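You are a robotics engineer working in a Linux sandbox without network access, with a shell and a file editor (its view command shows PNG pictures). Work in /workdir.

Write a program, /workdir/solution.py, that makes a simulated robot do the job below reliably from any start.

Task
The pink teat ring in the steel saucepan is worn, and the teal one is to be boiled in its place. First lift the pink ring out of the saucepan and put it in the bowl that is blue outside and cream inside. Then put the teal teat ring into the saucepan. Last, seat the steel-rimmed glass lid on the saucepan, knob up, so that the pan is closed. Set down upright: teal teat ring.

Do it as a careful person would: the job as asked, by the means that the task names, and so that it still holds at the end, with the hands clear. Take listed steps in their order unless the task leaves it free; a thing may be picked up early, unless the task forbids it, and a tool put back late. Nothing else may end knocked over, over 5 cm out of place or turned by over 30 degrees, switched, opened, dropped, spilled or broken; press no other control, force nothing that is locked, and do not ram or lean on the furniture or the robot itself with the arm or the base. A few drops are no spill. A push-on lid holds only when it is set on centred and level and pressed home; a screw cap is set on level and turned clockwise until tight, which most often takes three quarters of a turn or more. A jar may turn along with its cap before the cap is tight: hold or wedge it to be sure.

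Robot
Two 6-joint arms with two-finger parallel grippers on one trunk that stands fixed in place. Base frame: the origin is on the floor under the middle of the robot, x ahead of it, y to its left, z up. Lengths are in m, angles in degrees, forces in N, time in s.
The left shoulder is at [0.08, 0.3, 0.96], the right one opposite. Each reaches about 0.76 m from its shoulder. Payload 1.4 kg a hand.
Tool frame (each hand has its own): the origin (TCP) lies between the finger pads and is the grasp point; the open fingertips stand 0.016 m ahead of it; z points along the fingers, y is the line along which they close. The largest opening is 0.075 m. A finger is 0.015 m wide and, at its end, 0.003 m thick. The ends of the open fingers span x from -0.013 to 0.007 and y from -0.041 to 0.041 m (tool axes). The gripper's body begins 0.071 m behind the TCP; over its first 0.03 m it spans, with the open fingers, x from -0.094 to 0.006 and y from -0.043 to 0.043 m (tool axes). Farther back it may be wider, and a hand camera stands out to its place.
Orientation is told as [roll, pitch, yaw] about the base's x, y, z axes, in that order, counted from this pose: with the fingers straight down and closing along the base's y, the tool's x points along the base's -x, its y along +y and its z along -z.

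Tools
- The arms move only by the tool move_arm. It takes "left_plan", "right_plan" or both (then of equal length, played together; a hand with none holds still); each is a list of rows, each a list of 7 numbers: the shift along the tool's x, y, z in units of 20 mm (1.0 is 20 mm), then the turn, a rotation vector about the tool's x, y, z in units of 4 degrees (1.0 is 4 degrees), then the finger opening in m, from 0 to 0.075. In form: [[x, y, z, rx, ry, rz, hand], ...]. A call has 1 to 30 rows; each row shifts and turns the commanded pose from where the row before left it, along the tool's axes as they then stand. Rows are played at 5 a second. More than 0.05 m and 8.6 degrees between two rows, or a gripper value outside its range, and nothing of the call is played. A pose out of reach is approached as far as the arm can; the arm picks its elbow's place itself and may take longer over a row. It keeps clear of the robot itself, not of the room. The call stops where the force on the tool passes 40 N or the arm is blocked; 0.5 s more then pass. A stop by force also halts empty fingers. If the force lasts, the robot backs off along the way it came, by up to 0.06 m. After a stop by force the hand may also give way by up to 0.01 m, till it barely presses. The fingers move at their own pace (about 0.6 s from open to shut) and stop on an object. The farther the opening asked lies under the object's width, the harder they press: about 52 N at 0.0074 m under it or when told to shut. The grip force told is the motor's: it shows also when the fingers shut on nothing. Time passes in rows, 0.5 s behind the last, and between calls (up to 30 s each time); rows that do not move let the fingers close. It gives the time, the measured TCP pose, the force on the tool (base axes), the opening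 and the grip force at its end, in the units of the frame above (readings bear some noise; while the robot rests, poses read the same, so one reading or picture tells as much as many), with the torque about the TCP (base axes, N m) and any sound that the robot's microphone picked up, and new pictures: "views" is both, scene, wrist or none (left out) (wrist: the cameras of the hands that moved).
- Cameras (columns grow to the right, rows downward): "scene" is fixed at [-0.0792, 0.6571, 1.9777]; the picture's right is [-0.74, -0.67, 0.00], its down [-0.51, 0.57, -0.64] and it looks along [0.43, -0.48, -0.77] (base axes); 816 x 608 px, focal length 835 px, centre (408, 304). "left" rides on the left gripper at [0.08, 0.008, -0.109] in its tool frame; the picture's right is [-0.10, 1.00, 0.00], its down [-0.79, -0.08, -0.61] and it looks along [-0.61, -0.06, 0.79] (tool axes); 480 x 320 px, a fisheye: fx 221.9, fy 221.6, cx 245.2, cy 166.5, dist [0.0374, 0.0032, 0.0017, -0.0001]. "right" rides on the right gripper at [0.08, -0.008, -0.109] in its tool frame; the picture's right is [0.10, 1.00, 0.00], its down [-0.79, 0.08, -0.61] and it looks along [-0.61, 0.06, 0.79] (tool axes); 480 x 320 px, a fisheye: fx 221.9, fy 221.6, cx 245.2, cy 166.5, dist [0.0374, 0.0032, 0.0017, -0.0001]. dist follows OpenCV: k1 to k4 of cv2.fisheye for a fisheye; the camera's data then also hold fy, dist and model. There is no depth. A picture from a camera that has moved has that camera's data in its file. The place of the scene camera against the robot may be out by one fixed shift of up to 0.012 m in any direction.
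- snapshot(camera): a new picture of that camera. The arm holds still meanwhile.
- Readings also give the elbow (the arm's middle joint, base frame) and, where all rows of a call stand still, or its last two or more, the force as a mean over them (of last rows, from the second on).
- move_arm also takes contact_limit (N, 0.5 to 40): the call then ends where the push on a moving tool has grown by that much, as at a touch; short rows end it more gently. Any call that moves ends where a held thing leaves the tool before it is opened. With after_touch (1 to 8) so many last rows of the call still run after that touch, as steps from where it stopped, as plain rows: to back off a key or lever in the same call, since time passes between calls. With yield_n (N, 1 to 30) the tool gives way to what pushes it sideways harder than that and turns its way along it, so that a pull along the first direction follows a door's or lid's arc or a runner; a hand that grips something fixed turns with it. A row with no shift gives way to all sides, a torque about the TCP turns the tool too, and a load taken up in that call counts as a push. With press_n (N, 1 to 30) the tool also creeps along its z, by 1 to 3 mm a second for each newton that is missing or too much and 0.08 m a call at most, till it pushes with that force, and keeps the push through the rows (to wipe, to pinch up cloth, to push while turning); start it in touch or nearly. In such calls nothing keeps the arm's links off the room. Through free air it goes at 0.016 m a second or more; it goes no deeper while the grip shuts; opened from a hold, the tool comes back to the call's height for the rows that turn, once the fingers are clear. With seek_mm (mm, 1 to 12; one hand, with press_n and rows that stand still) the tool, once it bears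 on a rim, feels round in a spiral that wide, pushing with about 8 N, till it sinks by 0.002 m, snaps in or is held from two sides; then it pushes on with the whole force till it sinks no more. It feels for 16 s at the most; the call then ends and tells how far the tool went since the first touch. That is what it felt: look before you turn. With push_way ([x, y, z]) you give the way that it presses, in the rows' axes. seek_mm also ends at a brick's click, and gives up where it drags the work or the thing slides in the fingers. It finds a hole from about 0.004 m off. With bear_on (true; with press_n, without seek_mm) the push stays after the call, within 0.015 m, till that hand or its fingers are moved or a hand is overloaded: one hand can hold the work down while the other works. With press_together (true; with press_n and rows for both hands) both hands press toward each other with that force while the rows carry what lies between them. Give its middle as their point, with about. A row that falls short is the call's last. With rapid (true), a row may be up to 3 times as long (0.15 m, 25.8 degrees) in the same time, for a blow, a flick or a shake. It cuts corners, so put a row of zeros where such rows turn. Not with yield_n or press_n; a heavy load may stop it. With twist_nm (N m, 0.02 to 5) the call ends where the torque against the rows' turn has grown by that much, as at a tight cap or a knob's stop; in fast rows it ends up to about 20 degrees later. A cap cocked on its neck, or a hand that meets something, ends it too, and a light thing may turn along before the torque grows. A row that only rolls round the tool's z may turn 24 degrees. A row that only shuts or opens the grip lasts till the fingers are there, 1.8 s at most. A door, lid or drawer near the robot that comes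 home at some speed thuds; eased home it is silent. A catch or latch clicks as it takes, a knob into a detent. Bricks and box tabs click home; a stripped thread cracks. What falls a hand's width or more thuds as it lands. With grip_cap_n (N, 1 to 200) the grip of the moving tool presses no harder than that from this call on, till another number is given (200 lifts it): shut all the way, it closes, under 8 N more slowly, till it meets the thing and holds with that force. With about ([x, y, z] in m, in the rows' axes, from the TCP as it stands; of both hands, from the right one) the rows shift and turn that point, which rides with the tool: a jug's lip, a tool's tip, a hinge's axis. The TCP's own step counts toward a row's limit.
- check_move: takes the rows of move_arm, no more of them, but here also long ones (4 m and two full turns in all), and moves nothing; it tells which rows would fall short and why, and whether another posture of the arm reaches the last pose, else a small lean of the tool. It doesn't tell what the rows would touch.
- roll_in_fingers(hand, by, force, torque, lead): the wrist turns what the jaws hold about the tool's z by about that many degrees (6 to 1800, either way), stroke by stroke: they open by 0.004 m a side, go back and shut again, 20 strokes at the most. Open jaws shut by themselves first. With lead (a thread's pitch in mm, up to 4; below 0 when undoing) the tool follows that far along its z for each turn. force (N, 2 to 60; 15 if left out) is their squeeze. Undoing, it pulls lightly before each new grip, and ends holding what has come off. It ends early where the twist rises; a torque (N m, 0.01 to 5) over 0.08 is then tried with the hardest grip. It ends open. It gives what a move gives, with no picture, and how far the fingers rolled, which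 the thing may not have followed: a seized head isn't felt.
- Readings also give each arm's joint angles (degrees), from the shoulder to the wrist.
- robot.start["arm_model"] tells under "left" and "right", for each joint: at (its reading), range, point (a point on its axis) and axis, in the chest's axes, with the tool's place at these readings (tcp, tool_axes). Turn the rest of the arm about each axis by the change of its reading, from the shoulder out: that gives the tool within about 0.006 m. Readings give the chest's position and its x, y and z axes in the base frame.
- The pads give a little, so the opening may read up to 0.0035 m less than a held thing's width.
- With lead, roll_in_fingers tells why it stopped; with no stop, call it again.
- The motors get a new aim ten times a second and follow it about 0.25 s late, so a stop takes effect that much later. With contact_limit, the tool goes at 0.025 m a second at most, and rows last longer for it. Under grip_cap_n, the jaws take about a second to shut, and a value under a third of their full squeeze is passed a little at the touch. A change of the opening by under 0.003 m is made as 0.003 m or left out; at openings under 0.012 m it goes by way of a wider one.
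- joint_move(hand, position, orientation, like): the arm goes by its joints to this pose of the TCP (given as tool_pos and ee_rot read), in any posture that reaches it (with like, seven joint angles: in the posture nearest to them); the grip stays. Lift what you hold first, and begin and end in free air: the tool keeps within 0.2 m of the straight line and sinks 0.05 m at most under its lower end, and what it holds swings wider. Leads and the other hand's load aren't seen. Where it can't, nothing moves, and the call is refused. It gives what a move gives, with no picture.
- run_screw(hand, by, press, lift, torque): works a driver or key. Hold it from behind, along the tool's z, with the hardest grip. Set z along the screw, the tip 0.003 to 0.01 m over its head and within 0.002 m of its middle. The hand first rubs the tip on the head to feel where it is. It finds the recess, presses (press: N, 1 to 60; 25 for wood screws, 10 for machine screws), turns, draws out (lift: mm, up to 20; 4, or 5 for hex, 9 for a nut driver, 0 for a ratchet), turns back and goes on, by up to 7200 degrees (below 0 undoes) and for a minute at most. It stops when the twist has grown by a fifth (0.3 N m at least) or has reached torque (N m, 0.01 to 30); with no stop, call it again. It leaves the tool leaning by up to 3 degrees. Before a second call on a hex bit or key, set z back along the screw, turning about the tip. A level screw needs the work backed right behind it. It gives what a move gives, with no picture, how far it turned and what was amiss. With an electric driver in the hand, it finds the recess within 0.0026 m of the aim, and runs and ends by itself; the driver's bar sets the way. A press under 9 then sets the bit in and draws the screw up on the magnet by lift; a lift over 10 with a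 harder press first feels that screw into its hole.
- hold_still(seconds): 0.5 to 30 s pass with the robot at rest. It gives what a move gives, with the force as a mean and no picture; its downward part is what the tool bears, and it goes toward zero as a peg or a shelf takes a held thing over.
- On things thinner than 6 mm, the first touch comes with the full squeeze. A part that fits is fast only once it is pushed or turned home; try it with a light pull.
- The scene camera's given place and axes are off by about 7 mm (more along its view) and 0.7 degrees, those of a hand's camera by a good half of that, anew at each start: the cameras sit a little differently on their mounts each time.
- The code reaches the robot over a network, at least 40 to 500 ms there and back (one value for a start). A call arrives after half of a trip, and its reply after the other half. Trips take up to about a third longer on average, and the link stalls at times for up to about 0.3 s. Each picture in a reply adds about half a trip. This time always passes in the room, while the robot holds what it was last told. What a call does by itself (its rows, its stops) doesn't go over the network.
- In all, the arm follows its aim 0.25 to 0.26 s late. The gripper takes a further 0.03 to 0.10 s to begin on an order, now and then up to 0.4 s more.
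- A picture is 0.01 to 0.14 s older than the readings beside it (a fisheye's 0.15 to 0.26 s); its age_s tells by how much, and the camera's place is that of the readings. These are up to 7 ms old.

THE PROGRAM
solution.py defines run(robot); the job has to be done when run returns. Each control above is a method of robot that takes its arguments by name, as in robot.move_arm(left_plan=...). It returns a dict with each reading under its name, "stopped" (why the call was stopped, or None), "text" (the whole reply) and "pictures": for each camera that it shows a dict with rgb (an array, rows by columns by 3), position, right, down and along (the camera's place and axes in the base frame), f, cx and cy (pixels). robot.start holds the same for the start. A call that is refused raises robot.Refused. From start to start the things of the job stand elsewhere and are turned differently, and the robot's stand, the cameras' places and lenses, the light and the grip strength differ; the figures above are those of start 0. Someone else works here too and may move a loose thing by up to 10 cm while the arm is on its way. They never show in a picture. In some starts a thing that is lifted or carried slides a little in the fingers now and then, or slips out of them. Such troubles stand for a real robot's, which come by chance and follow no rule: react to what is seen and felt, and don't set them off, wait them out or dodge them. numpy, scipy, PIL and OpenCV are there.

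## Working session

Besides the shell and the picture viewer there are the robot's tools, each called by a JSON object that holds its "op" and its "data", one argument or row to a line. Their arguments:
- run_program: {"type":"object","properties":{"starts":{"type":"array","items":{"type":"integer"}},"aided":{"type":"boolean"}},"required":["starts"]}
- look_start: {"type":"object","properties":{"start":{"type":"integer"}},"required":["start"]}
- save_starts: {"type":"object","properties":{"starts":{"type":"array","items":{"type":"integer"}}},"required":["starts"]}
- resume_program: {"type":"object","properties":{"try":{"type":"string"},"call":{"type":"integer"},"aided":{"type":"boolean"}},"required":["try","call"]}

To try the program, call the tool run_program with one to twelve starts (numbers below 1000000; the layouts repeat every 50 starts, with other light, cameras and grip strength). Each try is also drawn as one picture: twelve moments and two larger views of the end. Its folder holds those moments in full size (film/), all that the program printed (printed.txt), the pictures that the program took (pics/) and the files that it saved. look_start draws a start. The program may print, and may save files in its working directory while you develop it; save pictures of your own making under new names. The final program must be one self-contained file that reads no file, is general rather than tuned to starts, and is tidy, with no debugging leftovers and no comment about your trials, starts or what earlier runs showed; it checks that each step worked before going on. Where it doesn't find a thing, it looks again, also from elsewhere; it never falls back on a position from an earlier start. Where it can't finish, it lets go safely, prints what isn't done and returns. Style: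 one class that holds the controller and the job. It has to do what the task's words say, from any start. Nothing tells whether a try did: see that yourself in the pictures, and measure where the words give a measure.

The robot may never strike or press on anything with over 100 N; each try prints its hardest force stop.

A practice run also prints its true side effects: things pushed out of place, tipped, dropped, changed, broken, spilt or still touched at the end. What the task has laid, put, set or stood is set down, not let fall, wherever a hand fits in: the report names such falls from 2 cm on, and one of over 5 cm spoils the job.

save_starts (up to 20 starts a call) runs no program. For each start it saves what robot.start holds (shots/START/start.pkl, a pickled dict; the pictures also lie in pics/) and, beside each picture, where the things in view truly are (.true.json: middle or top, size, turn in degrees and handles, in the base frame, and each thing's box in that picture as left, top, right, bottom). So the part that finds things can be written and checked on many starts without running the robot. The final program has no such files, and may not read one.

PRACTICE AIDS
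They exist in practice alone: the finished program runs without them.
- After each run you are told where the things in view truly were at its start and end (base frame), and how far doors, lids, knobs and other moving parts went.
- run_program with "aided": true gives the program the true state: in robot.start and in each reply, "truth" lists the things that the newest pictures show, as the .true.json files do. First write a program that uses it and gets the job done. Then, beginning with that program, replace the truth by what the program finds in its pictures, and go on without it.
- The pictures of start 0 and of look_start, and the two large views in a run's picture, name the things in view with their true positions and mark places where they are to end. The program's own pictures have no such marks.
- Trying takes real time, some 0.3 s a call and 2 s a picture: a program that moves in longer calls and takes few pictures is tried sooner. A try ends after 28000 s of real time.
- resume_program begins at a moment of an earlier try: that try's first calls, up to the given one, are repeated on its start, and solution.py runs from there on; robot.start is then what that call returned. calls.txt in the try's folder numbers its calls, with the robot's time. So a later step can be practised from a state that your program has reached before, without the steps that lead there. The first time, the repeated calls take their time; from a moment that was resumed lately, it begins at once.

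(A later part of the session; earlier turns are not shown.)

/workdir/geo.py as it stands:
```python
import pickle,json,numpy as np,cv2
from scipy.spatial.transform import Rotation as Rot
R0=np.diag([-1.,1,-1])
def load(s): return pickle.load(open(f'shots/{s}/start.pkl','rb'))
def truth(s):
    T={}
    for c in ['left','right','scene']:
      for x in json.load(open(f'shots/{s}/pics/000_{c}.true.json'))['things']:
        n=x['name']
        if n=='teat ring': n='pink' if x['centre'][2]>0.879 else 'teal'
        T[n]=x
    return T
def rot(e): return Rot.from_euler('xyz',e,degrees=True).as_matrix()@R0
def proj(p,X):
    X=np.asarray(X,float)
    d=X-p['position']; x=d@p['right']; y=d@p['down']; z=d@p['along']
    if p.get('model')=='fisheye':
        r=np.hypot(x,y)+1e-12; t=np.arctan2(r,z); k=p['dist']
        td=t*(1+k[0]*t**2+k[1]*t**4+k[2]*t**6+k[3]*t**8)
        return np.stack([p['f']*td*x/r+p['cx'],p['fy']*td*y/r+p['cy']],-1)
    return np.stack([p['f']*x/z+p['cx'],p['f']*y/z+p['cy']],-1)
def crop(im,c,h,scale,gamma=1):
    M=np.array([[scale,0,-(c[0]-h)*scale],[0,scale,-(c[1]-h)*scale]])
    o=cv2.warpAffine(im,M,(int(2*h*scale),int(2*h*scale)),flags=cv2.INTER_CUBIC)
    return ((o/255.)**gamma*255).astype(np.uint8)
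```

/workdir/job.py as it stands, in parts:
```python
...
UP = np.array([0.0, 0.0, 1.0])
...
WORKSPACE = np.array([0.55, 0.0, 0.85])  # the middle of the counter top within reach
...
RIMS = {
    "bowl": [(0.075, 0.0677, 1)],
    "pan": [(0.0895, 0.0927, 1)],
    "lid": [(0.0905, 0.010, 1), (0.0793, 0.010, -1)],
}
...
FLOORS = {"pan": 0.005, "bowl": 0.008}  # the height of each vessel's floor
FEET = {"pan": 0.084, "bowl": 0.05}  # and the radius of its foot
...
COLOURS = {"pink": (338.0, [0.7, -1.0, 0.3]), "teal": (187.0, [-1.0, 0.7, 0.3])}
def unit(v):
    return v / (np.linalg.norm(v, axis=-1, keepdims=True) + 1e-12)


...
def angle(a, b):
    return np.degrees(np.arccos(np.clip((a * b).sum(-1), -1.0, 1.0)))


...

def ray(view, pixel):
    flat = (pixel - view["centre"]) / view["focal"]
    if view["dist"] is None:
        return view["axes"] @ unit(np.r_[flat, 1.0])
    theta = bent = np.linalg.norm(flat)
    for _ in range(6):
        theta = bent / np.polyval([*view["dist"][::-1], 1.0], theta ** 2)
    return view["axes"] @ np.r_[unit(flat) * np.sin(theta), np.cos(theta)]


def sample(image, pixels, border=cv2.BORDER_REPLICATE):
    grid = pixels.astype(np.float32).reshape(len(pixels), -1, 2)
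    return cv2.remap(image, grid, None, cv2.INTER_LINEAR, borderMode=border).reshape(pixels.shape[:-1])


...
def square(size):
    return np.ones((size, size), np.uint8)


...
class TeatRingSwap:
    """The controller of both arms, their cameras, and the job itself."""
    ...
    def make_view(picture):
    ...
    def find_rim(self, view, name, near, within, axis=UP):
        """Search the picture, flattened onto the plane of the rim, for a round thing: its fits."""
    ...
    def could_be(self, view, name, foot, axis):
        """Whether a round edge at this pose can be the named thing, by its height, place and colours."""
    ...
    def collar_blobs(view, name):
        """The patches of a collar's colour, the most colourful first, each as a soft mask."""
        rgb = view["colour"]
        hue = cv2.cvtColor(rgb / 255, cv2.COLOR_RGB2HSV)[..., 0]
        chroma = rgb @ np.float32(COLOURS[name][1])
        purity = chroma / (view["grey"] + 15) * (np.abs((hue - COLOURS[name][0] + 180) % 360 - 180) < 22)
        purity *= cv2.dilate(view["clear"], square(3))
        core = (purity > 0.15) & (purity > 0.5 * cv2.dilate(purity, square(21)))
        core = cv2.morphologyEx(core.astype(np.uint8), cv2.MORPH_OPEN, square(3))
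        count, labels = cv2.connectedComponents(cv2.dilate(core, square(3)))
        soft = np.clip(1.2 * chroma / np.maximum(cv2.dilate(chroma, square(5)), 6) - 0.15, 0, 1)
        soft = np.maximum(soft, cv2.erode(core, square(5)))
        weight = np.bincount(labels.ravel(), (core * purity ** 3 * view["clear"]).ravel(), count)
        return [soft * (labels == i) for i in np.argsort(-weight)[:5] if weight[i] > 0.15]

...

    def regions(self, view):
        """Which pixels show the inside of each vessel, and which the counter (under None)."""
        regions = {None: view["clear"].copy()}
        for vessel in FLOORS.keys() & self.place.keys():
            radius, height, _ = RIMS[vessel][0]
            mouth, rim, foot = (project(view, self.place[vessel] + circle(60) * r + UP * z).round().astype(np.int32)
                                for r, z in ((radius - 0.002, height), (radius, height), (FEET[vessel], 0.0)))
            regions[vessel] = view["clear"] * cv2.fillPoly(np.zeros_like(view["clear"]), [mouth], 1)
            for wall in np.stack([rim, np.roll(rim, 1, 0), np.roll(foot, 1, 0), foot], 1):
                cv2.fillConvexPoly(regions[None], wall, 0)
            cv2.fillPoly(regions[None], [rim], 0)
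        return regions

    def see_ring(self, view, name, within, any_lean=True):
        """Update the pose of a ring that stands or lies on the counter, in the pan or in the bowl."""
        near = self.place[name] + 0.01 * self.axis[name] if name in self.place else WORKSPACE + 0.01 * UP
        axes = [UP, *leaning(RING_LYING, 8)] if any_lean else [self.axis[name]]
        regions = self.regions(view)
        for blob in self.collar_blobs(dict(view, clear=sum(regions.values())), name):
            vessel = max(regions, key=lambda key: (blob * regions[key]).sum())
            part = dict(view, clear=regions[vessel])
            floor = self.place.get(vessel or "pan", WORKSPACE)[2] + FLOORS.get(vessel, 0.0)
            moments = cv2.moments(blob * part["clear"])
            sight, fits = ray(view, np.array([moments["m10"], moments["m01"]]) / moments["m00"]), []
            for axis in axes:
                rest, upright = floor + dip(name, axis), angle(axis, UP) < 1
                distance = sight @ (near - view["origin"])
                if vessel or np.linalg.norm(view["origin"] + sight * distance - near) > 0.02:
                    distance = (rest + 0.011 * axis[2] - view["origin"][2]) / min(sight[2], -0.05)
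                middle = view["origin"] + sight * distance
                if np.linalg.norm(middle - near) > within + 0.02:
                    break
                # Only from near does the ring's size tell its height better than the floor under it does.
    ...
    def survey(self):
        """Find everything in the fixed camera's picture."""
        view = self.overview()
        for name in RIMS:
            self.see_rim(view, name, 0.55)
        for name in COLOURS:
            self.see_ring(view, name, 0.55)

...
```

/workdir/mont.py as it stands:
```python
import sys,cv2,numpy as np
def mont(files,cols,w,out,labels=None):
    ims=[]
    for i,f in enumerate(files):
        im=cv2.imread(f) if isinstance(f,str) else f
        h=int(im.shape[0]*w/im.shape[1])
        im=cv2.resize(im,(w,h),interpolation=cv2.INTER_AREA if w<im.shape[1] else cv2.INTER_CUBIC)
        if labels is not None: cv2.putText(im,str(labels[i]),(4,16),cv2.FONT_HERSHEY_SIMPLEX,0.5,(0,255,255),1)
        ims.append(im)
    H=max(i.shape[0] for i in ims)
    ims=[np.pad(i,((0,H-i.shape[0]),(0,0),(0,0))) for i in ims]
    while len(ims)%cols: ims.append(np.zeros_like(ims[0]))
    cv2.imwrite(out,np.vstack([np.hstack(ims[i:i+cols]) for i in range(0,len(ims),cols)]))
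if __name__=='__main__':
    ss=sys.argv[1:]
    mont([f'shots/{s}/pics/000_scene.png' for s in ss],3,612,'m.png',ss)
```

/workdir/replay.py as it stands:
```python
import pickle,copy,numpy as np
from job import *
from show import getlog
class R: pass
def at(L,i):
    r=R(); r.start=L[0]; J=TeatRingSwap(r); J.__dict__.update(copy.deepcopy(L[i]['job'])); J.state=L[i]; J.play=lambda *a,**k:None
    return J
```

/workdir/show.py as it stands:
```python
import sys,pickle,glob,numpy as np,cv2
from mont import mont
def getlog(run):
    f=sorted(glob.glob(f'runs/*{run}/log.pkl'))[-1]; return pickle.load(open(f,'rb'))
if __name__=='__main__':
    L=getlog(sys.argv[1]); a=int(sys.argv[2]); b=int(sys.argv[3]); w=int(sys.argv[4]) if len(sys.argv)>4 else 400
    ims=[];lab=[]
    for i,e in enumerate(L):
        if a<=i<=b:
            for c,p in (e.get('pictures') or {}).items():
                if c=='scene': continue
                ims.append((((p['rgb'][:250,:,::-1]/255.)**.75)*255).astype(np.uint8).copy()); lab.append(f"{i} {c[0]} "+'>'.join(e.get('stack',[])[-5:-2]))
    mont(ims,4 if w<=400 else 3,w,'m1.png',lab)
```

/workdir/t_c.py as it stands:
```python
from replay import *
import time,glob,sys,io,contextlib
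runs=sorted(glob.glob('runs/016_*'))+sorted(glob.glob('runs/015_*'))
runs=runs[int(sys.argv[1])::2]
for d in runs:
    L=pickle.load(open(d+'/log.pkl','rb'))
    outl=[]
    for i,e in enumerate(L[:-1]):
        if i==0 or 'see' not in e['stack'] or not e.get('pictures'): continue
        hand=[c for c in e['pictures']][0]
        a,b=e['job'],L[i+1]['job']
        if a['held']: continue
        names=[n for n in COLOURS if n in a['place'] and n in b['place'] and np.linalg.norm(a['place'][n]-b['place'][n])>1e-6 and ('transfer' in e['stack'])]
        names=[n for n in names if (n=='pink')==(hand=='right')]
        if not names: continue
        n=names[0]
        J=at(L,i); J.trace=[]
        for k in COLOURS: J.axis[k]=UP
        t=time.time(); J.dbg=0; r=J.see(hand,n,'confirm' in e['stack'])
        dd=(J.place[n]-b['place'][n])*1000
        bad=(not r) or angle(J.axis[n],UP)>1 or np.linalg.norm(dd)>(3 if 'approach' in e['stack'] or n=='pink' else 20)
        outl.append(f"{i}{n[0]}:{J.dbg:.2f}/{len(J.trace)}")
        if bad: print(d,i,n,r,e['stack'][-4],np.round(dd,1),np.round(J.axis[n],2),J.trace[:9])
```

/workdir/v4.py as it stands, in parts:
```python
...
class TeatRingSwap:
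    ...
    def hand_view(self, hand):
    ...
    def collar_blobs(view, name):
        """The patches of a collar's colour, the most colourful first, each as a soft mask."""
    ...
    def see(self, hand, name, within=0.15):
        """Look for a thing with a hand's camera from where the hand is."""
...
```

View /workdir/m1.png

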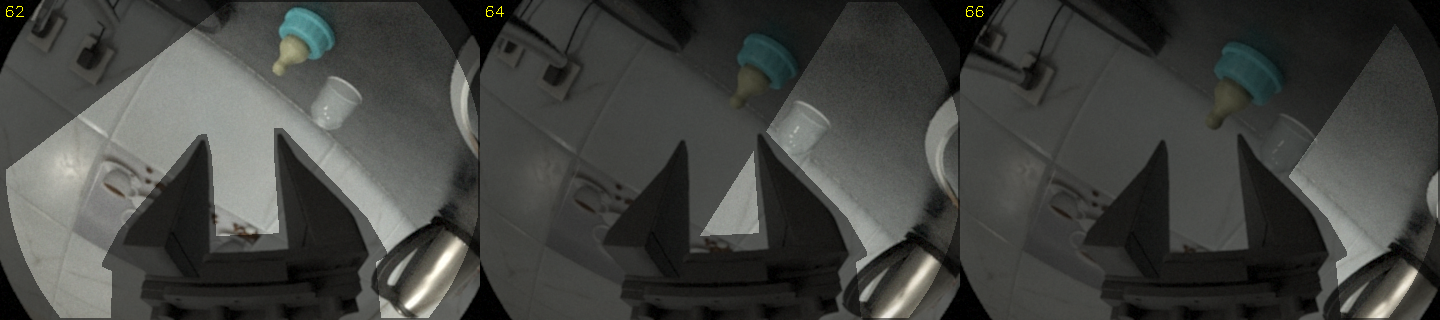

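```bash
cd /workdir && python - <<'EOF'
s=open('job.py').read()
a=s.index("def ray(view, pixel):"); b=s.index("def sample(")
s=s[:a]+'''def rays(view):
    """The direction in which each pixel looks."""
    flat = (np.dstack(np.indices(view["grey"].shape)[::-1]) - view["centre"]) / view["focal"]
    theta = bent = np.linalg.norm(flat, axis=-1, keepdims=True)
    if view["dist"] is None:
        theta = np.arctan(bent)
    else:
        for _ in range(4):
            theta = bent / np.polyval([*view["dist"][::-1], 1.0], theta ** 2)
    return np.dstack([unit(flat) * np.sin(theta), np.cos(theta)]) @ view["axes"].T


'''+s[b:]
a=s.index("    def regions(self"); b=s.index("    def see_ring(")
s=s[:a]+'''    def regions(self, view, sights):
        """Which pixels show the inside of each vessel, and which the counter (under None)."""
        regions = {None: view["clear"]}
        across_x, across_y = np.moveaxis(sights[..., :2] / np.minimum(sights[..., 2:], -0.01), -1, 0).astype(np.float32)
        for vessel in FLOORS.keys() & self.place.keys():
            for radius, height in np.linspace([FEET[vessel], 0.0], RIMS[vessel][0][:2], 8):
                x, y, z = np.float32(self.place[vessel] + UP * height - view["origin"])
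                off_middle = np.hypot(across_x * z - x, across_y * z - y)
                regions[None] = regions[None] * (off_middle > radius)
            regions[vessel] = view["clear"] * (off_middle < radius - 0.002)
        return regions

'''+s[b:]
s=s.replace('''        regions = self.regions(view)
''','''        sights = rays(view)
        regions = self.regions(view, sights)
''')
s=s.replace('''            moments = cv2.moments(blob * part["clear"])
            sight, fits = ray(view, np.array([moments["m10"], moments["m01"]]) / moments["m00"]), []
''','''            sight, fits = unit(np.tensordot(blob * part["clear"], sights)), []
''')
open('job.py','w').write(s)
t=open('t_c.py').read()
t=t.replace("for d in runs:","for d in runs:\n    if d.endswith('015_start25'): continue").replace("bad=(not r) or","bad=(not r and not(n=='pink' and 'approach' in e['stack'])) or")
open('t_c.py','w').write(t)
EOF
grep -n "ray(" job.py; time (python t_c.py 0 > o0.txt &  python t_c.py 1 > o1.txt; wait); cat o0.txt o1.txt | cut -c1-200
```

```text
11:UP = np.array([0.0, 0.0, 1.0])
12:LEVEL = np.array([1.0, 1.0, 0.0])
18:SHOULDER, SHOULDER_OFFSET = np.array([0.06, 0.3, 0.96]), 0.02
20:WRIST = np.array([-0.044, 0.0, -0.166])
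23:FINGER_EDGES = np.array([
28:FINGER_CORNERS = np.array([
34:FINGER_BALLS = np.array([
38:HAND_BALLS = np.array([
44:WORKSPACE = np.array([0.55, 0.0, 0.85])  # the middle of the counter top within reach
78:BITE = np.array([0.002, 0.0, 0.007])  # where that point is to lie in the tool frame
93:    return cv2.Rodrigues(np.array(rotvec, float))[0]
121:    radius, height = np.array([(0.08, 0.0)] if name == "lid" else sum(RING_PARTS, [])).T
164:    return np.array([v[0] ** 2 - v[1] ** 2, 2 * v[0] * v[1]])
203:        return np.array(self.state[hand + "_tool_pos"]), self.read_axes(hand) @ self.lean[hand]
283:            "origin": np.array(picture["position"], float),
285:            "focal": np.array([picture["f"], picture.get("fy", picture["f"])]),
286:            "centre": np.array([picture["cx"], picture["cy"]]) - 0.5,
372:        points = np.array([circle(120) * r + UP * (z - height) for r, z, _ in RIMS[name]])
373:        signs = np.array([sign for _, _, sign in RIMS[name]])[:, None, None]
380:        spread = np.array([0.02, 0.02, 0.02, 0.08, 0.08])
394:        slope = np.array(np.gradient(blur(sample(view["tone"], pixels), 1.3)))
404:            bands = np.array([-sign * np.exp(-0.5 * ((distance - r * scale) / 0.0015) ** 2) for r, _, sign in RIMS[name]])
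436:        blueness = sample((blue - np.maximum(red, green)) / (view["grey"] + 15), project(view, np.array(wall)))
471:        middle, spread = foot + 0.01 * axis, np.array(spread)
710:            self.go_and_face(hand, np.array([x, y * SIDE[hand], WORKSPACE[2]]), WORKSPACE[2], roll * SIDE[hand])
757:        path = self.above(positions[:, None], axes[:, None], rise * np.array([[0.0, 0.12, 0.3, 0.52, 1.0]]).T, sweep)
830:        axes = orientation(self.heading(hand, spots)[:, None], np.array([24.0, 36.0, 48.0]))
863:        self.travel(hand, np.array([0.26, 0.33 * SIDE[hand], 1.05]), orientation(8 * SIDE[hand], 25.0))
873:                self.move(hand, np.array([0.40, 0.25 * SIDE[hand], 1.15]), orientation(-8 * SIDE[hand], tilt))
runs/015_start0 66 teal True approach [-8. -0.  2.] [0. 0. 1.] [(0, -134, 0.76, 1.0, 9, 0.15)]
runs/015_start17 65 teal True approach [-19.1  -0.4   5.5] [0. 0. 1.] [(0, -73, 0.75, 0.74, 2, 0.16)]
runs/016_start209 85 teal False confirm [-0.  0. -0.] [0. 0. 1.] []
runs/016_start209 87 teal False confirm [0. 0. 0.] [0. 0. 1.] [(0, -137, 0.47, -0.96, -6, 0.3), (115, 24, 0.57, 0.0, 0, 0.29), (104, 105, 0.6, -0.06, -3, 0.29), (115, 115, 0.61, 0.0, -1, 0.29), (117, 
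runs/016_start209 90 teal False confirm [-0.1  0.  -0. ] [0. 0. 1.] [(0, 29, 0.05, -1.0, 0, 0.31), (117, 7, 0.09, 0.0, 1, 0.3), (113, 13, 0.09, 0.0, 1, 0.3), (116, 73, 0.06, -0.58, 0, 0.3), (107, 81, 
runs/015_start40 60 teal True confirm [ 15.   -0.  -14.1] [0. 0. 1.] [(0, 68, 0.85, 1.0, -16, 0.36)]
runs/015_start40 92 teal False confirm [ 8.  -5.4  0. ] [0. 0. 1.] [(0, -125, 0.21, 1.0, 0, 0.26), (116, -19, 0.22, 0.0, 0, 0.25), (103, -19, 0.23, 0.0, -2, 0.25), (117, 78, 0.12, 0.0, 0, 0.25), (117,
runs/015_start40 93 teal False confirm [ 0.2 -0.1  0. ] [0. 0. 1.] [(0, -120, 0.21, 1.0, 0, 0.26), (116, -16, 0.22, 0.0, 0, 0.25), (103, -18, 0.22, 0.0, -2, 0.25), (116, 78, 0.12, 0.0, 0, 0.25), (117,
real	0m35.657s
user	1m5.590s
sys	0m0.638s
```

```bash
cd /workdir && cat t_scene.py; ls shots | wc -l; cat shots/0/pics/*scene.true.json | head -c 2500
```

```text
import pickle,glob,sys,time,numpy as np,cv2
from job import *
import geo
class R: pass
def mk(start):
    r=R(); r.start=start; return TeatRingSwap(r)
def tpos(T): return {'pan':T['pink']['centre'],'lid':T['saucepan lid']['centre'],'bowl':T['cereal bowl']['centre']}
if __name__=='__main__':
  J=mk(geo.load(0)); cases=[]
  for f in sorted(glob.glob('runs/006_*/log.pkl')):
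    L=pickle.load(open(f,'rb')); s=int(f.split('start')[1].split('/')[0])
    for e in L:
        if e['tag']=='park': cases.append((s,e['pictures']['scene'],geo.truth(s%50)))
  if len(sys.argv)>1: cases=[(s,geo.load(s)['pictures']['scene'],geo.truth(s)) for s in range(50)]
  for s,p,T in cases:
    J.place={}; v=J.make_view(p); out=''; t=time.time()
    for n in RIMS:
        r=J.find_rim(v,n,np.array([.55,0,.85]),.55)
        tp=tpos(T)[n]
        if r: J.place[n]=r[0]
        if n=='bowl': out+=' b%.2f c%.1f'%J.blue
        out+=f' {n} '+('   --------------------  ' if r is None else '%4.0f %4.0f %4.0f a%.1f s%.2f'%(*(r[0]-[*tp[:2],.85])*1000,angle(r[1],UP),J.dbg))
    print(s,out,round(time.time()-t,1))
59
{"time_s": 0.0, "things": [{"name": "teat ring", "centre": [0.55, 0.08, 0.881], "size": [0.046, 0.046, 0.052], "yaw": -90.0, "tilt": 0, "foot_top_z": [0.855, 0.907], "box": [353, 325, 381, 356]}, {"name": "cereal bowl", "centre": [0.507, -0.217, 0.884], "size": [0.15, 0.148, 0.068], "yaw": 0.0, "tilt": 0, "foot_top_z": [0.85, 0.918], "box": [458, 208, 543, 278]}, {"name": "teat ring", "centre": [0.802, 0.216, 0.876], "size": [0.046, 0.046, 0.052], "yaw": -11.0, "tilt": 0, "foot_top_z": [0.85, 0.902], "box": [194, 295, 222, 327]}, {"name": "saucepan", "centre": [0.633, 0.08, 0.899], "size": [0.344, 0.178, 0.097], "yaw": 0.0, "tilt": 0, "foot_top_z": [0.85, 0.947], "handles": [[0.743, 0.08, 0.935]], "box": [255, 232, 421, 362]}, {"name": "saucepan lid", "centre": [0.62, 0.315, 0.879], "size": [0.18, 0.18, 0.058], "yaw": -136.0, "tilt": 0, "foot_top_z": [0.85, 0.908], "handles": [[0.62, 0.315, 0.902]], "box": [173, 362, 285, 461]}, {"name": "top drawer", "centre": [0.599, 0.247, 0.706], "handles": [[0.376, 0.248, 0.757]], "moves": "slides", "axis": [-1.0, 0.0, 0.0], "now":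 0.0, "shut_open": [0.0, 0.38], "box": [255, 467, 407, 608]}, {"name": "kitchen scale tare button", "centre": [0.682, -0.329, 0.869], "handles": [[0.682, -0.329, 0.871]], "moves": "slides", "axis": [0.0, 0.0, -1.0], "now": -0.0, "shut_open": [0.0, 0.002], "box": [459, 178, 468, 185]}, {"name": "teat cover", "centre": [0.687, 0.633, 0.875], "size": [0.047, 0.047, 0.051], "yaw": -90.0, "tilt": 0, "foot_top_z": [0.85, 0.901], "box": [6, 500, 48, 541]}, {"name": "pan cupboard left door", "centre": [0.419, -0.236, 0.454], "handles": [[0.376, -0.405, 0.68]], "moves": "turns", "axis": [0.0, 0.0, -1.0], "pivot": [0.411, -0.024, 0.092], "now": 0.0, "shut_open": [0.0, 100.0], "box": [453, 280, 604, 547]}]}
```

```bash
cd /workdir && grep -n "teal" runs/015_start17/out.txt | head -20; grep -n "teal" runs/015_start0/out.txt | head -20; grep -n -A32 "def see_ring" v4.py; cat > t_d.py <<'EOF'
from replay import *
from mont import mont
ims=[];lab=[]
for run,ii in (('015_start17',(61,63,65)),('015_start0',(66,))):
  L=getlog(run)
  for i in ii:
    J=at(L,i); v=J.hand_view('left'); J.trace=[]; J.axis['teal']=UP
    bl=J.collar_blobs(v,'teal')
    m=cv2.moments(bl[0]); cx,cy=int(m['m10']/m['m00']),int(m['m01']/m['m00'])
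    h=60
    rgb=L[i]['pictures']['left']['rgb']
    def crop(a): 
        a=cv2.copyMakeBorder(a,h,h,h,h,cv2.BORDER_CONSTANT); return cv2.resize(a[cy:cy+2*h,cx:cx+2*h],(360,360),interpolation=cv2.INTER_NEAREST)
    ims.append(crop((((rgb[...,::-1]/255.)**.75)*255).astype(np.uint8))); lab.append(str(i))
    ims.append(crop(cv2.cvtColor((bl[0]*255).astype(np.uint8),cv2.COLOR_GRAY2BGR))); lab.append('blob')
    p=J.place['teal']; J.see('left','teal'); print(i,np.round((J.place['teal']-p)*1000,1),J.trace)
mont(ims,4,360,'m1.png',lab)
EOF
python t_d.py
```

```text
35:locate teal 0.0 True s0.92 [  9.6   8.4 -19.5]
36:locate teal 0.0 True s0.92 [ 0.9 -0.2 -0.7]
37:check teal [214.5 136.8 -10.6] 0.0
38:teal plan 10.0 66.0 -35.0 cost 39.2 reach 0.0154 room 0.0130
39:teal 0.07 True s0.93 [-0.8  8.   0.5] err [ 2.1 -0.9  5.5]
40:teal 0.042 True s0.74 [-3.9 -0.   1.3] err [-4.9 -0.4 -9.4]
41:teal 0.018 True s0.73 [-0.7  0.1  0.7] err [ 3.1 -0.6  7.3]
42:NOTE teal final [-3.4 -3.1  1.1]
44:teal release 0.0 44.0 -5.0 cost 4.5 reach 0.0491 room 0.0170 off 16.5
47:teal release 0.0 44.0 -5.0 cost 5.2 reach 0.0470 room 0.0174 off 18.1
56:locate teal 0.0 True s0.72 [-3.   1.3  0.1]
57:locate teal 0.0 True s0.73 [ 0.1 -0.1  0.2]
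58:check teal [-2.7  0.9 -0.1] 0.0
33:locate teal 0.0 True s0.90 [ 20.3  -7.1 -17.9]
34:locate teal 0.0 True s0.91 [-0.3  0.6  0.6]
35:check teal [249.5 138.7  -2.3] 0.0
36:teal plan 0.0 68.0 -45.0 cost 46.7 reach 0.0136 room 0.0157
37:teal 0.07 True s0.92 [-2.4  2.   3.7] err [1.  0.1 2.9]
38:teal 0.042 True s0.84 [-0.2  0.2 -0.1] err [-2.   1.  -7.1]
39:teal 0.018 True s0.78 [-1.5 -0.6  0.5] err [1.7 0.3 3. ]
40:NOTE teal final [ 0.8 -0.5 -0.6]
42:teal release 0.0 48.0 -10.0 cost 4.6 reach 0.1140 room 0.0171 off 16.7
47:teal release 0.0 48.0 -10.0 cost 5.0 reach 0.1104 room 0.0172 off 17.5
56:locate teal 0.0 True s0.81 [-2.2 -2.  -3.3]
57:locate teal 0.0 True s0.81 [-0.   0.   0.1]
58:check teal [-1.6  0.3 -0.1] 0.0
457:    def see_ring(self, view, name, within):
458-        """Update the place of a ring that rests on the counter, in the pan or in the bowl."""
459-        near = self.place.get(name, WORKSPACE)
460-        for blob in self.collar_blobs(view, name):
461-            moments = cv2.moments(blob)
462-            pixel = np.array([moments["m10"], moments["m01"]]) / moments["m00"]
463-            ground, doubt, clear = near[2], 0.02, view["clear"]
464-            for vessel in FLOORS.keys() & self.place.keys():
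465-                radius, height, _ = RIMS[vessel][0]
466-                mouth = project(view, self.place[vessel] + circle(60) * (radius - 0.002) + UP * height)
467-                if cv2.pointPolygonTest(mouth.astype(np.float32), tuple(pixel), False) > 0:
468-                    ground, doubt = self.place[vessel][2] + FLOORS[vessel], 0.0002
469-                    clear = clear * cv2.fillPoly(np.zeros_like(clear), [mouth.round().astype(np.int32)], 1)
470-            sight = ray(view, pixel)
471-            eye = view["origin"] - UP * 0.012
472-            foot = eye + sight * (sight @ (near - eye))
473-            if clear is not view["clear"] or np.linalg.norm(foot - near) > 0.02:
474-                foot = eye + sight * (ground - eye[2]) / min(sight[2], -0.05)
475-            if np.linalg.norm(foot - near) > within + 0.02:
476-                continue
477-            foot, axis, overlap = self.fit_ring(dict(view, clear=clear), blob, foot, UP, [0.05, 0.05, doubt, 0.002])
478-            self.dbg = overlap
479-            if overlap > 0.68 and abs(foot[2] - ground) < 0.04:
480-                self.place[name], self.axis[name] = foot, UP
481-                return True
482-        return False
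483-
484-    def see_held(self, hand, view):
485-        """Measure how the held thing sits in the fingers and mask it out; forget it if it is gone."""
486-        name, foot, axis = self.held
487-        position, axes = self.pose(hand)
488-        foot, axis = position + axes @ foot, axes @ axis
489-        if name in RIMS:
61 [-0.8  8.   0.5] [(0, -77, 0.93, 1.0, -5, 0.21)]
63 [-3.8 -0.   1.3] [(0, -135, 0.74, 1.0, -4, 0.18)]
65 [-19.9  -0.3   6.2] [(0, -73, 0.75, 0.74, 2, 0.16)]
66 [-9.5 -0.6  2.5] [(0, -134, 0.76, 1.0, 9, 0.15)]
```

View /workdir/m1.png

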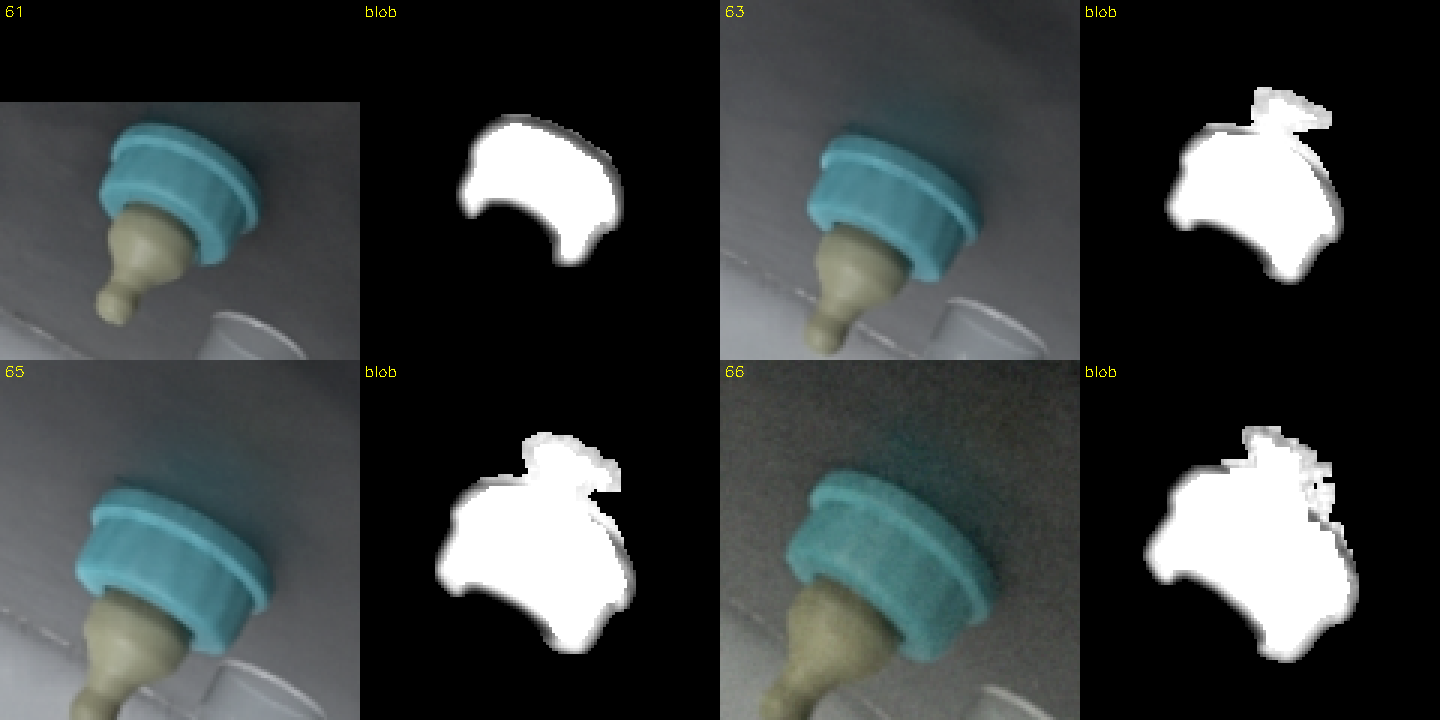

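```bash
cd /workdir && sed -i 's/cv2.dilate(purity, square(21))/cv2.dilate(purity, square(61))/' job.py && python t_d.py && cat > t_e.py <<'EOF'
from replay import *
import time,glob,sys,io,contextlib,job
runs=sorted(glob.glob('runs/016_*'))+sorted(glob.glob('runs/015_*'))
runs=runs[int(sys.argv[1])::2]
for d in runs:
    if d.endswith('015_start25'): continue
    L=pickle.load(open(d+'/log.pkl','rb'))
    outl=[]
    for i,e in enumerate(L[:-1]):
        if i==0 or 'see' not in e['stack'] or not e.get('pictures'): continue
        hand=[c for c in e['pictures']][0]
        a,b=e['job'],L[i+1]['job']
        if a['held']: continue
        names=[n for n in COLOURS if n in a['place'] and n in b['place'] and np.linalg.norm(a['place'][n]-b['place'][n])>1e-6 and ('transfer' in e['stack'])]
        names=[n for n in names if (n=='pink')==(hand=='right')]
        if not names: continue
        n=names[0]
        J=at(L,i); J.trace=[]
        for k in COLOURS: J.axis[k]=UP
        r=J.see(hand,n,'confirm' in e['stack'])
        dd=np.linalg.norm(J.place[n]-b['place'][n])*1000
        outl.append(f"{n[0]}{e['stack'][-4][0]}:{J.trace[0][2]:.2f}/{dd:.0f}{'' if angle(J.axis[n],UP)<1 else 'LYING'}" if r else f'{n[0]}-')
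    print(d[5:],' '.join(outl))
EOF
(python t_e.py 0 > o0.txt &  python t_e.py 1 > o1.txt; wait); cat o0.txt o1.txt
```

```text
61 [-0.5  8.   0.3] [(0, -70, 0.93, 1.0, -5, 0.21)]
63 [-1.6  0.4  1.1] [(0, -123, 0.86, 1.0, -4, 0.18)]
65 [-6.2  0.   2.2] [(0, -97, 0.85, 1.0, -2, 0.16)]
66 [-5.7 -0.4  1.6] [(0, -138, 0.81, 1.0, 8, 0.15)]
016_start202 pc:0.90/0 pc:0.90/0 p- p- p- pc:0.83/0 pc:0.85/1 tc:0.88/6 tc:0.86/7 ta:0.90/3 ta:0.90/2 ta:0.92/2 tc:0.82/0 tc:0.83/0
016_start205 pc:0.86/0 pc:0.86/0 p- p- pc:0.91/0 pc:0.90/0 tc:0.88/14 tc:0.90/8 ta:0.93/1 ta:0.94/0 ta:0.95/0 tc:0.74/0 tc:0.74/0
016_start208 pc:0.91/0 pc:0.91/0 pa:0.91/0 pa:0.92/0 pa:0.94/0 pc:0.89/0 pc:0.89/0 tc:0.88/11 tc:0.88/10 ta:0.93/0 ta:0.96/0 tc:0.86/17 tc:0.89/8 ta:0.91/1 ta:0.89/1 ta:0.87/1 tc:0.71/0
016_start211 pc:0.90/0 pc:0.89/0 pa:0.87/0 pa:0.88/0 pa:0.90/0 pc:0.89/0 pc:0.87/0 tc:0.90/3 tc:0.90/7 ta:0.91/1 ta:0.93/1 ta:0.93/1 tc:0.79/0 tc:0.81/0
016_start213 pc:0.91/0 pc:0.90/0 p- p- p- pc:0.88/0 pc:0.87/0 tc:0.89/11 tc:0.90/9 ta:0.93/1 ta:0.84/1 ta:0.79/1 tc:0.82/0
016_start218 pc:0.85/0 pc:0.85/0 p- p- pc:0.91/0 pc:0.91/0 tc:0.90/6 tc:0.90/4 ta:0.92/0 ta:0.93/0 ta:0.93/0 tc:0.84/0 tc:0.83/0
015_start0 pc:0.87/0 pc:0.86/0 p- p- pc:0.90/0 pc:0.90/0 tc:0.88/15 tc:0.89/10 ta:0.93/0 ta:0.85/0 ta:0.81/4 tc:0.80/0 tc:0.81/0
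015_start17 pc:0.91/0 pc:0.91/0 pa:0.85/0 p- p- pc:0.91/0 pc:0.91/0 tc:0.91/8 tc:0.90/10 ta:0.93/0 ta:0.86/2 ta:0.85/6 tc:0.73/0 tc:0.73/0
016_start203 pc:0.92/0 pc:0.92/0 p- p- p- pc:0.92/0 pc:0.92/0 tc:0.90/6 tc:0.90/8 ta:0.93/1 ta:0.93/0 ta:0.94/1 tc:0.83/0
016_start207 pc:0.91/0 pc:0.91/0 p- p- p- pc:0.91/0 pc:0.91/0 tc:0.89/1 tc:0.89/9 ta:0.86/1 ta:0.79/1 ta:0.77/0 tc:0.73/0 tc:0.74/0
016_start209 pc:0.92/0 pc:0.92/0 p- p- p- pc:0.88/0 pc:0.88/0 tc:0.91/2 tc:0.89/10 ta:0.92/1 ta:0.91/1 ta:0.91/2 t- t- t-
016_start212 pc:0.92/0 pa:0.90/0 pa:0.93/0 pa:0.95/0 pc:0.89/0 tc:0.90/2 tc:0.90/8 ta:0.93/1 ta:0.93/1 ta:0.95/0 tc:0.77/0
016_start216 pc:0.92/0 pc:0.92/0 pa:0.90/0 pa:0.90/0 pa:0.92/0 pc:0.90/0 pc:0.90/0 tc:0.90/3 tc:0.89/7 ta:0.92/0 ta:0.93/1 ta:0.94/0 tc:0.72/0 tc:0.73/0
016_start25 pc:0.90/0 pa:0.91/0 pa:0.92/0 pa:0.92/0 pc:0.86/0 pc:0.86/0 tc:0.90/6 tc:0.89/9 ta:0.92/1 ta:0.91/0 tc:0.89/4 tc:0.88/8 ta:0.93/0 ta:0.84/2 ta:0.81/3 tc:0.74/0
015_start15 pc:0.91/0 pa:0.92/0 pa:0.93/0 pa:0.93/0 pc:0.90/0 pc:0.90/0 tc:0.88/4 tc:0.88/5 ta:0.90/1 ta:0.91/1 ta:0.91/1 tc:0.73/0 tc:0.73/0
015_start19 pc:0.90/0 pc:0.90/0 pa:0.82/0 p- p- pc:0.90/0 pc:0.90/0 tc:0.89/6 tc:0.88/8 ta:0.92/1 ta:0.85/0 ta:0.84/1 tc:0.80/0 tc:0.78/0
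015_start40 pc:0.81/0 pc:0.81/0 p- p- pc:0.88/0 pc:0.88/0 tc:0.85/21 tc:0.90/8 ta:0.92/0 tc:0.90/11 ta:0.93/0 ta:0.90/2 ta:0.82/1 t- t-
```

```bash
cd /workdir && cat > t_d.py <<'EOF'
from replay import *
from mont import mont
ims=[];lab=[]
for run,ii in (('015_start17',(65,)),('015_start0',(66,)),('016_start207',(65,84)),('016_start209',(77,)),('016_start208',(94,))):
  L=getlog(run)
  for i in ii:
    J=at(L,i); v=J.hand_view('left'); J.trace=[]; J.axis['teal']=UP
    bl=J.collar_blobs(dict(v,clear=sum(J.regions(v,rays(v)).values())),'teal')
    m=cv2.moments(bl[0]); cx,cy=int(m['m10']/m['m00']),int(m['m01']/m['m00'])
    h=50
    rgb=L[i]['pictures']['left']['rgb']
    def crop(a): 
        a=cv2.copyMakeBorder(a,h,h,h,h,cv2.BORDER_CONSTANT); return cv2.resize(a[cy:cy+2*h,cx:cx+2*h],(200,200),interpolation=cv2.INTER_NEAREST)
    chroma=v['colour']@np.float32(COLOURS['teal'][1]); pur=chroma/(v['grey']+15)
    cm=lambda a:cv2.applyColorMap((np.clip(a/np.percentile(a[bl[0]>.9],95),0,1)*255).astype(np.uint8),cv2.COLORMAP_JET)
    ims+= [crop((((rgb[...,::-1]/255.)**.75)*255).astype(np.uint8)),crop(cm(chroma)),crop(cm(pur)),crop(cv2.cvtColor((bl[0]*255).astype(np.uint8),cv2.COLOR_GRAY2BGR))]; lab+=[str(i),'chroma','purity','blob']
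mont(ims,8,200,'m1.png',lab)
EOF
python t_d.py
```

```text
(no output)
```

View /workdir/m1.png

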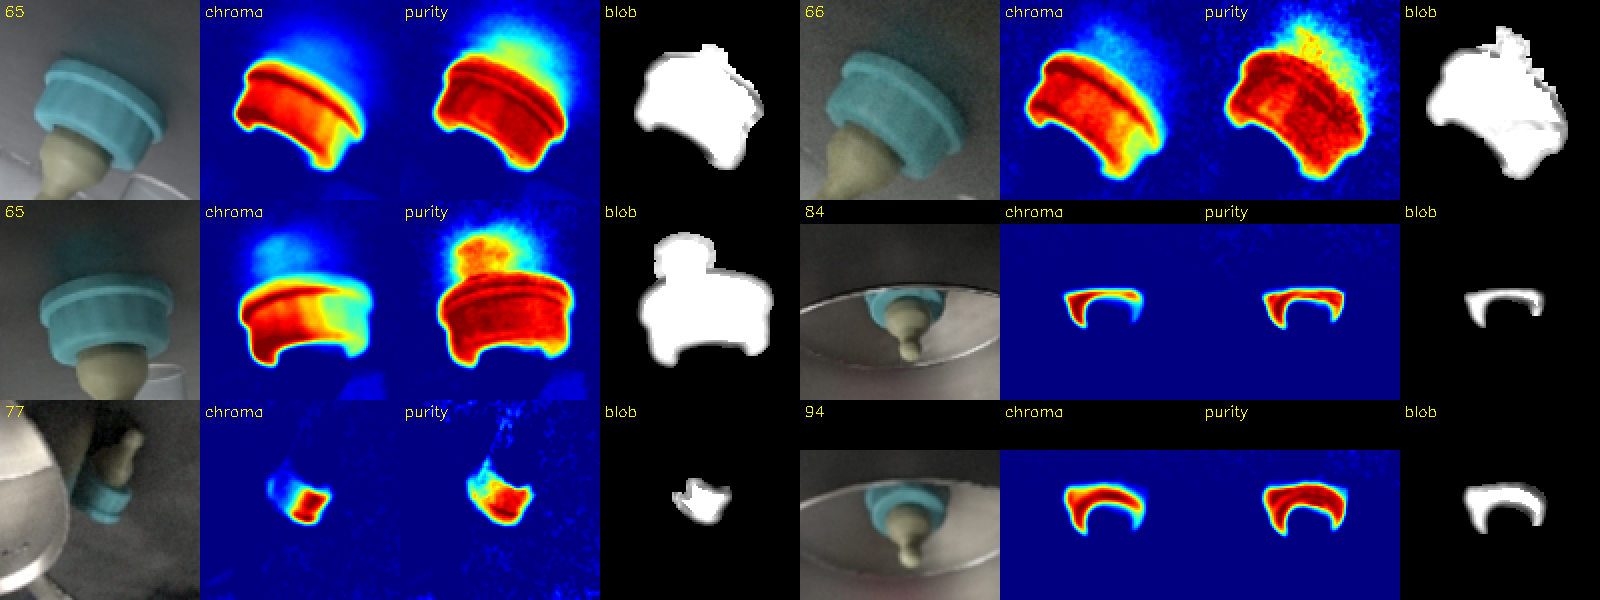

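```bash
cd /workdir && python - <<'EOF'
s=open('job.py').read()
s=s.replace('''        core = (purity > 0.15) & (purity > 0.5 * cv2.dilate(purity, square(61)))
''','''        strength = purity * chroma  # far lower in the collar's reflections than in its own shade
        core = (purity > 0.15) & (strength > 0.23 * cv2.dilate(strength, square(61)))
''')
open('job.py','w').write(s)
EOF
(python t_e.py 0 > o0.txt &  python t_e.py 1 > o1.txt; wait); cat o0.txt o1.txt; cat > t_scene.py <<'EOF'
import pickle,glob,sys,time,numpy as np,cv2
from job import *
class R: pass
runs=sorted(glob.glob('runs/016_*'))+sorted(glob.glob('runs/015_*'))+sorted(glob.glob('runs/014_*'))
for d in runs[int(sys.argv[1])::2]:
    L=pickle.load(open(d+'/log.pkl','rb'))
    e=[e for e in L if e['call']=='snapshot'][0]
    r=R(); r.start=L[0]; r.snapshot=lambda **k:e; J=TeatRingSwap(r); J.trace=[]
    t=time.time(); J.survey()
    T=e['truth']; T=T['things'] if isinstance(T,dict) else T
    out=''
    for n,tn in (('pan','teat ring'),('bowl','cereal bowl'),('lid','saucepan lid'),('pink','teat ring'),('teal','teat ring')):
        if n not in J.place: out+=f' {n} MISSING'; continue
        dd=min(np.linalg.norm(np.array(x['centre'])[:2]-J.place[n][:2]) for x in T if x['name']==tn)
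        out+=f" {n} {dd*1000:.0f}{'' if angle(J.axis[n],UP)<12 else ' LYING'}"
    h=np.argsort(-J.handle)[:1]
    far=J.handle.copy(); far[[(h[0]+k)%72 for k in range(-3,4)]]=0
    print(d[5:],out,'handle',h*5,np.round(J.handle[h],2),np.round(far.max(),2),round(time.time()-t,1))
EOF
(python t_scene.py 0 > o0.txt &  python t_scene.py 1 > o1.txt; wait); cat o0.txt o1.txt
```

```text
016_start202 pc:0.90/0 pc:0.90/0 p- p- p- pc:0.84/0 pc:0.85/0 tc:0.89/6 tc:0.88/7 ta:0.91/3 ta:0.91/4 ta:0.92/2 tc:0.83/0 tc:0.85/0
016_start205 pc:0.85/0 pc:0.86/0 p- p- pc:0.91/0 pc:0.91/0 tc:0.89/14 tc:0.90/8 ta:0.92/2 ta:0.94/2 ta:0.94/2 tc:0.71/0 tc:0.70/0
016_start208 pc:0.91/0 pc:0.91/0 pa:0.91/0 pa:0.92/0 pa:0.94/0 pc:0.89/0 pc:0.89/0 tc:0.87/12 tc:0.88/11 ta:0.92/3 ta:0.96/0 tc:0.88/17 tc:0.89/9 ta:0.91/3 ta:0.92/3 ta:0.93/3 tc:0.68/0
016_start211 pc:0.90/0 pc:0.89/0 pa:0.85/0 pa:0.88/0 pa:0.89/0 pc:0.89/0 pc:0.88/0 tc:0.89/3 tc:0.90/7 ta:0.91/1 ta:0.92/1 ta:0.93/2 tc:0.72/0 tc:0.74/0
016_start213 pc:0.90/0 pc:0.90/0 p- p- p- pc:0.87/0 pc:0.87/0 tc:0.88/11 tc:0.90/9 ta:0.94/0 ta:0.93/5 ta:0.84/3 tc:0.79/0
016_start218 pc:0.84/0 pc:0.85/0 p- p- pc:0.91/0 pc:0.91/0 tc:0.90/8 tc:0.90/5 ta:0.92/2 ta:0.92/3 ta:0.92/2 tc:0.76/0 tc:0.76/0
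015_start0 pc:0.86/0 pc:0.86/0 p- p- pc:0.90/0 pc:0.90/0 tc:0.86/15 tc:0.89/11 ta:0.94/2 ta:0.95/4 ta:0.95/5 tc:0.78/0 tc:0.77/0
015_start17 pc:0.92/0 pc:0.92/0 pa:0.82/0 p- p- pc:0.90/0 pc:0.90/0 tc:0.89/8 tc:0.90/10 ta:0.93/2 ta:0.93/7 ta:0.94/7 tc:0.68/0 tc:0.68/0
016_start203 pc:0.92/0 pc:0.92/0 p- p- p- pc:0.91/0 pc:0.91/0 tc:0.89/6 tc:0.90/8 ta:0.92/2 ta:0.93/3 ta:0.94/2 tc:0.77/0
016_start207 pc:0.91/0 pc:0.92/0 p- p- p- pc:0.91/0 pc:0.91/0 tc:0.89/3 tc:0.89/9 ta:0.92/4 ta:0.93/4 ta:0.95/3 tc:0.67/0 tc:0.69/0
016_start209 pc:0.92/0 pc:0.92/0 p- p- p- pc:0.88/0 pc:0.89/0 tc:0.91/2 tc:0.89/10 ta:0.92/2 ta:0.93/4 ta:0.94/4 t- t- t-
016_start212 pc:0.92/0 pa:0.89/0 pa:0.93/0 pa:0.94/0 pc:0.89/0 tc:0.90/3 tc:0.90/8 ta:0.92/2 ta:0.93/2 ta:0.94/2 tc:0.74/0
016_start216 pc:0.92/0 pc:0.92/0 pa:0.89/0 pa:0.88/0 pa:0.92/0 pc:0.89/0 pc:0.89/0 tc:0.89/2 tc:0.89/7 ta:0.91/3 ta:0.93/2 ta:0.93/2 tc:0.66/1 tc:0.66/1
016_start25 pc:0.90/0 pa:0.91/0 pa:0.92/0 pa:0.91/0 pc:0.85/0 pc:0.84/0 tc:0.90/6 tc:0.89/9 ta:0.92/2 ta:0.94/2 tc:0.88/5 tc:0.89/9 ta:0.93/3 ta:0.93/7 ta:0.93/9 tc:0.72/1
015_start15 pc:0.92/0 pa:0.91/0 pa:0.93/0 pa:0.93/0 pc:0.90/0 pc:0.90/0 tc:0.90/3 tc:0.90/6 ta:0.90/6 ta:0.91/6 ta:0.91/7 tc:0.67/0 tc:0.66/1
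015_start19 pc:0.90/0 pc:0.90/0 pa:0.81/0 p- p- pc:0.89/0 pc:0.89/0 tc:0.87/5 tc:0.89/9 ta:0.93/3 ta:0.94/4 ta:0.94/5 tc:0.72/0 tc:0.72/0
015_start40 pc:0.82/0 pc:0.82/0 p- p- pc:0.89/0 pc:0.88/0 tc:0.86/21 tc:0.90/9 ta:0.92/2 tc:0.90/12 ta:0.92/3 ta:0.91/6 ta:0.93/6 t- t-
016_start202  pan 1 bowl 2 lid 7 pink MISSING teal 1 handle [0] [1.] 0.19 2.6
016_start205  pan 8 bowl 9 lid 11 pink 8 teal 10 handle [0] [1.] 0.14 1.5
016_start208  pan 7 bowl 4 lid 9 pink 5 teal 7 handle [0] [0.64] 0.19 1.4
016_start211  pan 8 bowl 8 lid 7 pink 8 teal 7 handle [0] [1.] 0.19 1.5
016_start213  pan 5 bowl MISSING lid 10 pink 6 teal 7 handle [0] [1.] 0.13 1.4
016_start218  pan 7 bowl 5 lid 8 pink 5 teal 6 handle [0] [1.] 0.1 1.4
015_start0  pan 10 bowl 11 lid 10 pink 12 teal 12 handle [0] [1.] 0.09 1.4
015_start17  pan 11 bowl 15 lid 15 pink 13 teal 16 handle [0] [0.86] 0.07 1.9
015_start25  pan 21 bowl 20 lid 20 pink MISSING teal 22 handle [0] [0.81] 0.12 3.5
014_start0  pan 10 bowl 11 lid 10 pink 11 teal 12 handle [0] [1.] 0.12 2.0
014_start24  pan 12 bowl 19 lid 11 pink MISSING teal 13 handle [0] [1.] 0.07 2.6
016_start203  pan 12 bowl 3 lid 8 pink 10 teal 9 handle [0] [1.] 0.15 1.5
016_start207  pan 27 bowl 24 lid 27 pink MISSING teal 30 handle [0] [1.] 0.15 2.4
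016_start209  pan 3 bowl 2 lid 5 pink 4 teal 3 handle [0] [1.] 0.12 2.4
016_start212  pan 5 bowl 5 lid 3 pink 110 LYING teal 5 handle [0] [0.81] 0.17 2.6
016_start216  pan 10 bowl 14 lid 14 pink 11 teal 11 handle [0] [1.] 0.12 1.5
016_start25  pan 21 bowl 20 lid 20 pink MISSING teal 22 handle [0] [0.81] 0.12 3.9
015_start15  pan 16 bowl 37 lid 25 pink MISSING teal 16 handle [0] [1.] 0.25 1.7
015_start19  pan 29 bowl 24 lid 30 pink 27 teal 30 handle [0] [1.] 0.25 2.1
015_start40  pan 13 bowl 12 lid 17 pink 12 teal 16 handle [0] [1.] 0.12 1.4
014_start15  pan 16 bowl 37 lid 25 pink MISSING teal 16 handle [0] [1.] 0.25 1.8
014_start37  pan 18 bowl 17 lid 22 pink 17 teal 20 handle [0] [1.] 0.08 1.9
```

```bash
cd /workdir && head -12 runs/016_start213/out.txt; cat > t_d.py <<'EOF'
from replay import *
from mont import mont
L=getlog('016_start213')
e=[e for e in L if e['call']=='snapshot'][0]
r=R(); r.start=L[0]; J=TeatRingSwap(r); v=J.make_view(e['pictures']['scene'])
for f in J.find_rim(v,'bowl',WORKSPACE,.55): print(np.round(f[0],3),round(angle(f[1],UP),1),round(f[2],2),J.could_be(v,'bowl',*f[:2]))
print([ (x['name'],x['centre']) for x in e['truth'] if 'bowl' in x['name']])
cv2.imwrite('m1.png',e['pictures']['scene']['rgb'][100:480,150:700,::-1])
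EOF
python t_d.py
```

```text
locate bowl 0.0 True s0.94 [-4.   2.3 -4.8]
locate bowl 0.0 True s0.93 [-0.   0.  -0.2]
locate pan 0.0 True s0.97 [ 3.9  4.5 -0.6]
locate pan 0.0 True s0.97 [-0.   0.1  0. ]
locate pink 0.0 True s0.91 [ 4.   5.2 -0.5]
locate pink 0.0 True s0.90 [0.3 0.3 0.1]
check pink [  5.2 382.4   0.7] 0.0
pink plan 0.0 36.0 0.0 cost 3.6 reach 0.0207 room 0.0185
pink 0.07 False s0.68 [0.5 0.3 0.5] err [1.1 0.3 1.8]
pink 0.042 False s0.91 [-0.4  0.9 -0.3] err [-3.7 -2.3  6.9]
pink 0.018 False s0.60 [0.4 1.  0.4] err [0.5 0.8 1.7]
NOTE pink final [0.6 0.3 1. ]
[ 0.548 -0.339  0.844] 6.4 0.96 False
[ 0.548 -0.339  0.844] 6.3 0.98 False
[0.524 0.001 0.945] 12.4 0.6 False
[0.524 0.002 0.945] 12.4 0.61 False
[ 0.831 -0.029  0.914] 6.2 0.63 False
[0.465 0.226 0.945] 7.8 0.55 False
[0.464 0.225 0.947] 7.7 0.53 False
[0.476 0.206 0.975] 3.3 0.72 False
[('cereal bowl', [0.541, -0.344, 0.884])]
```

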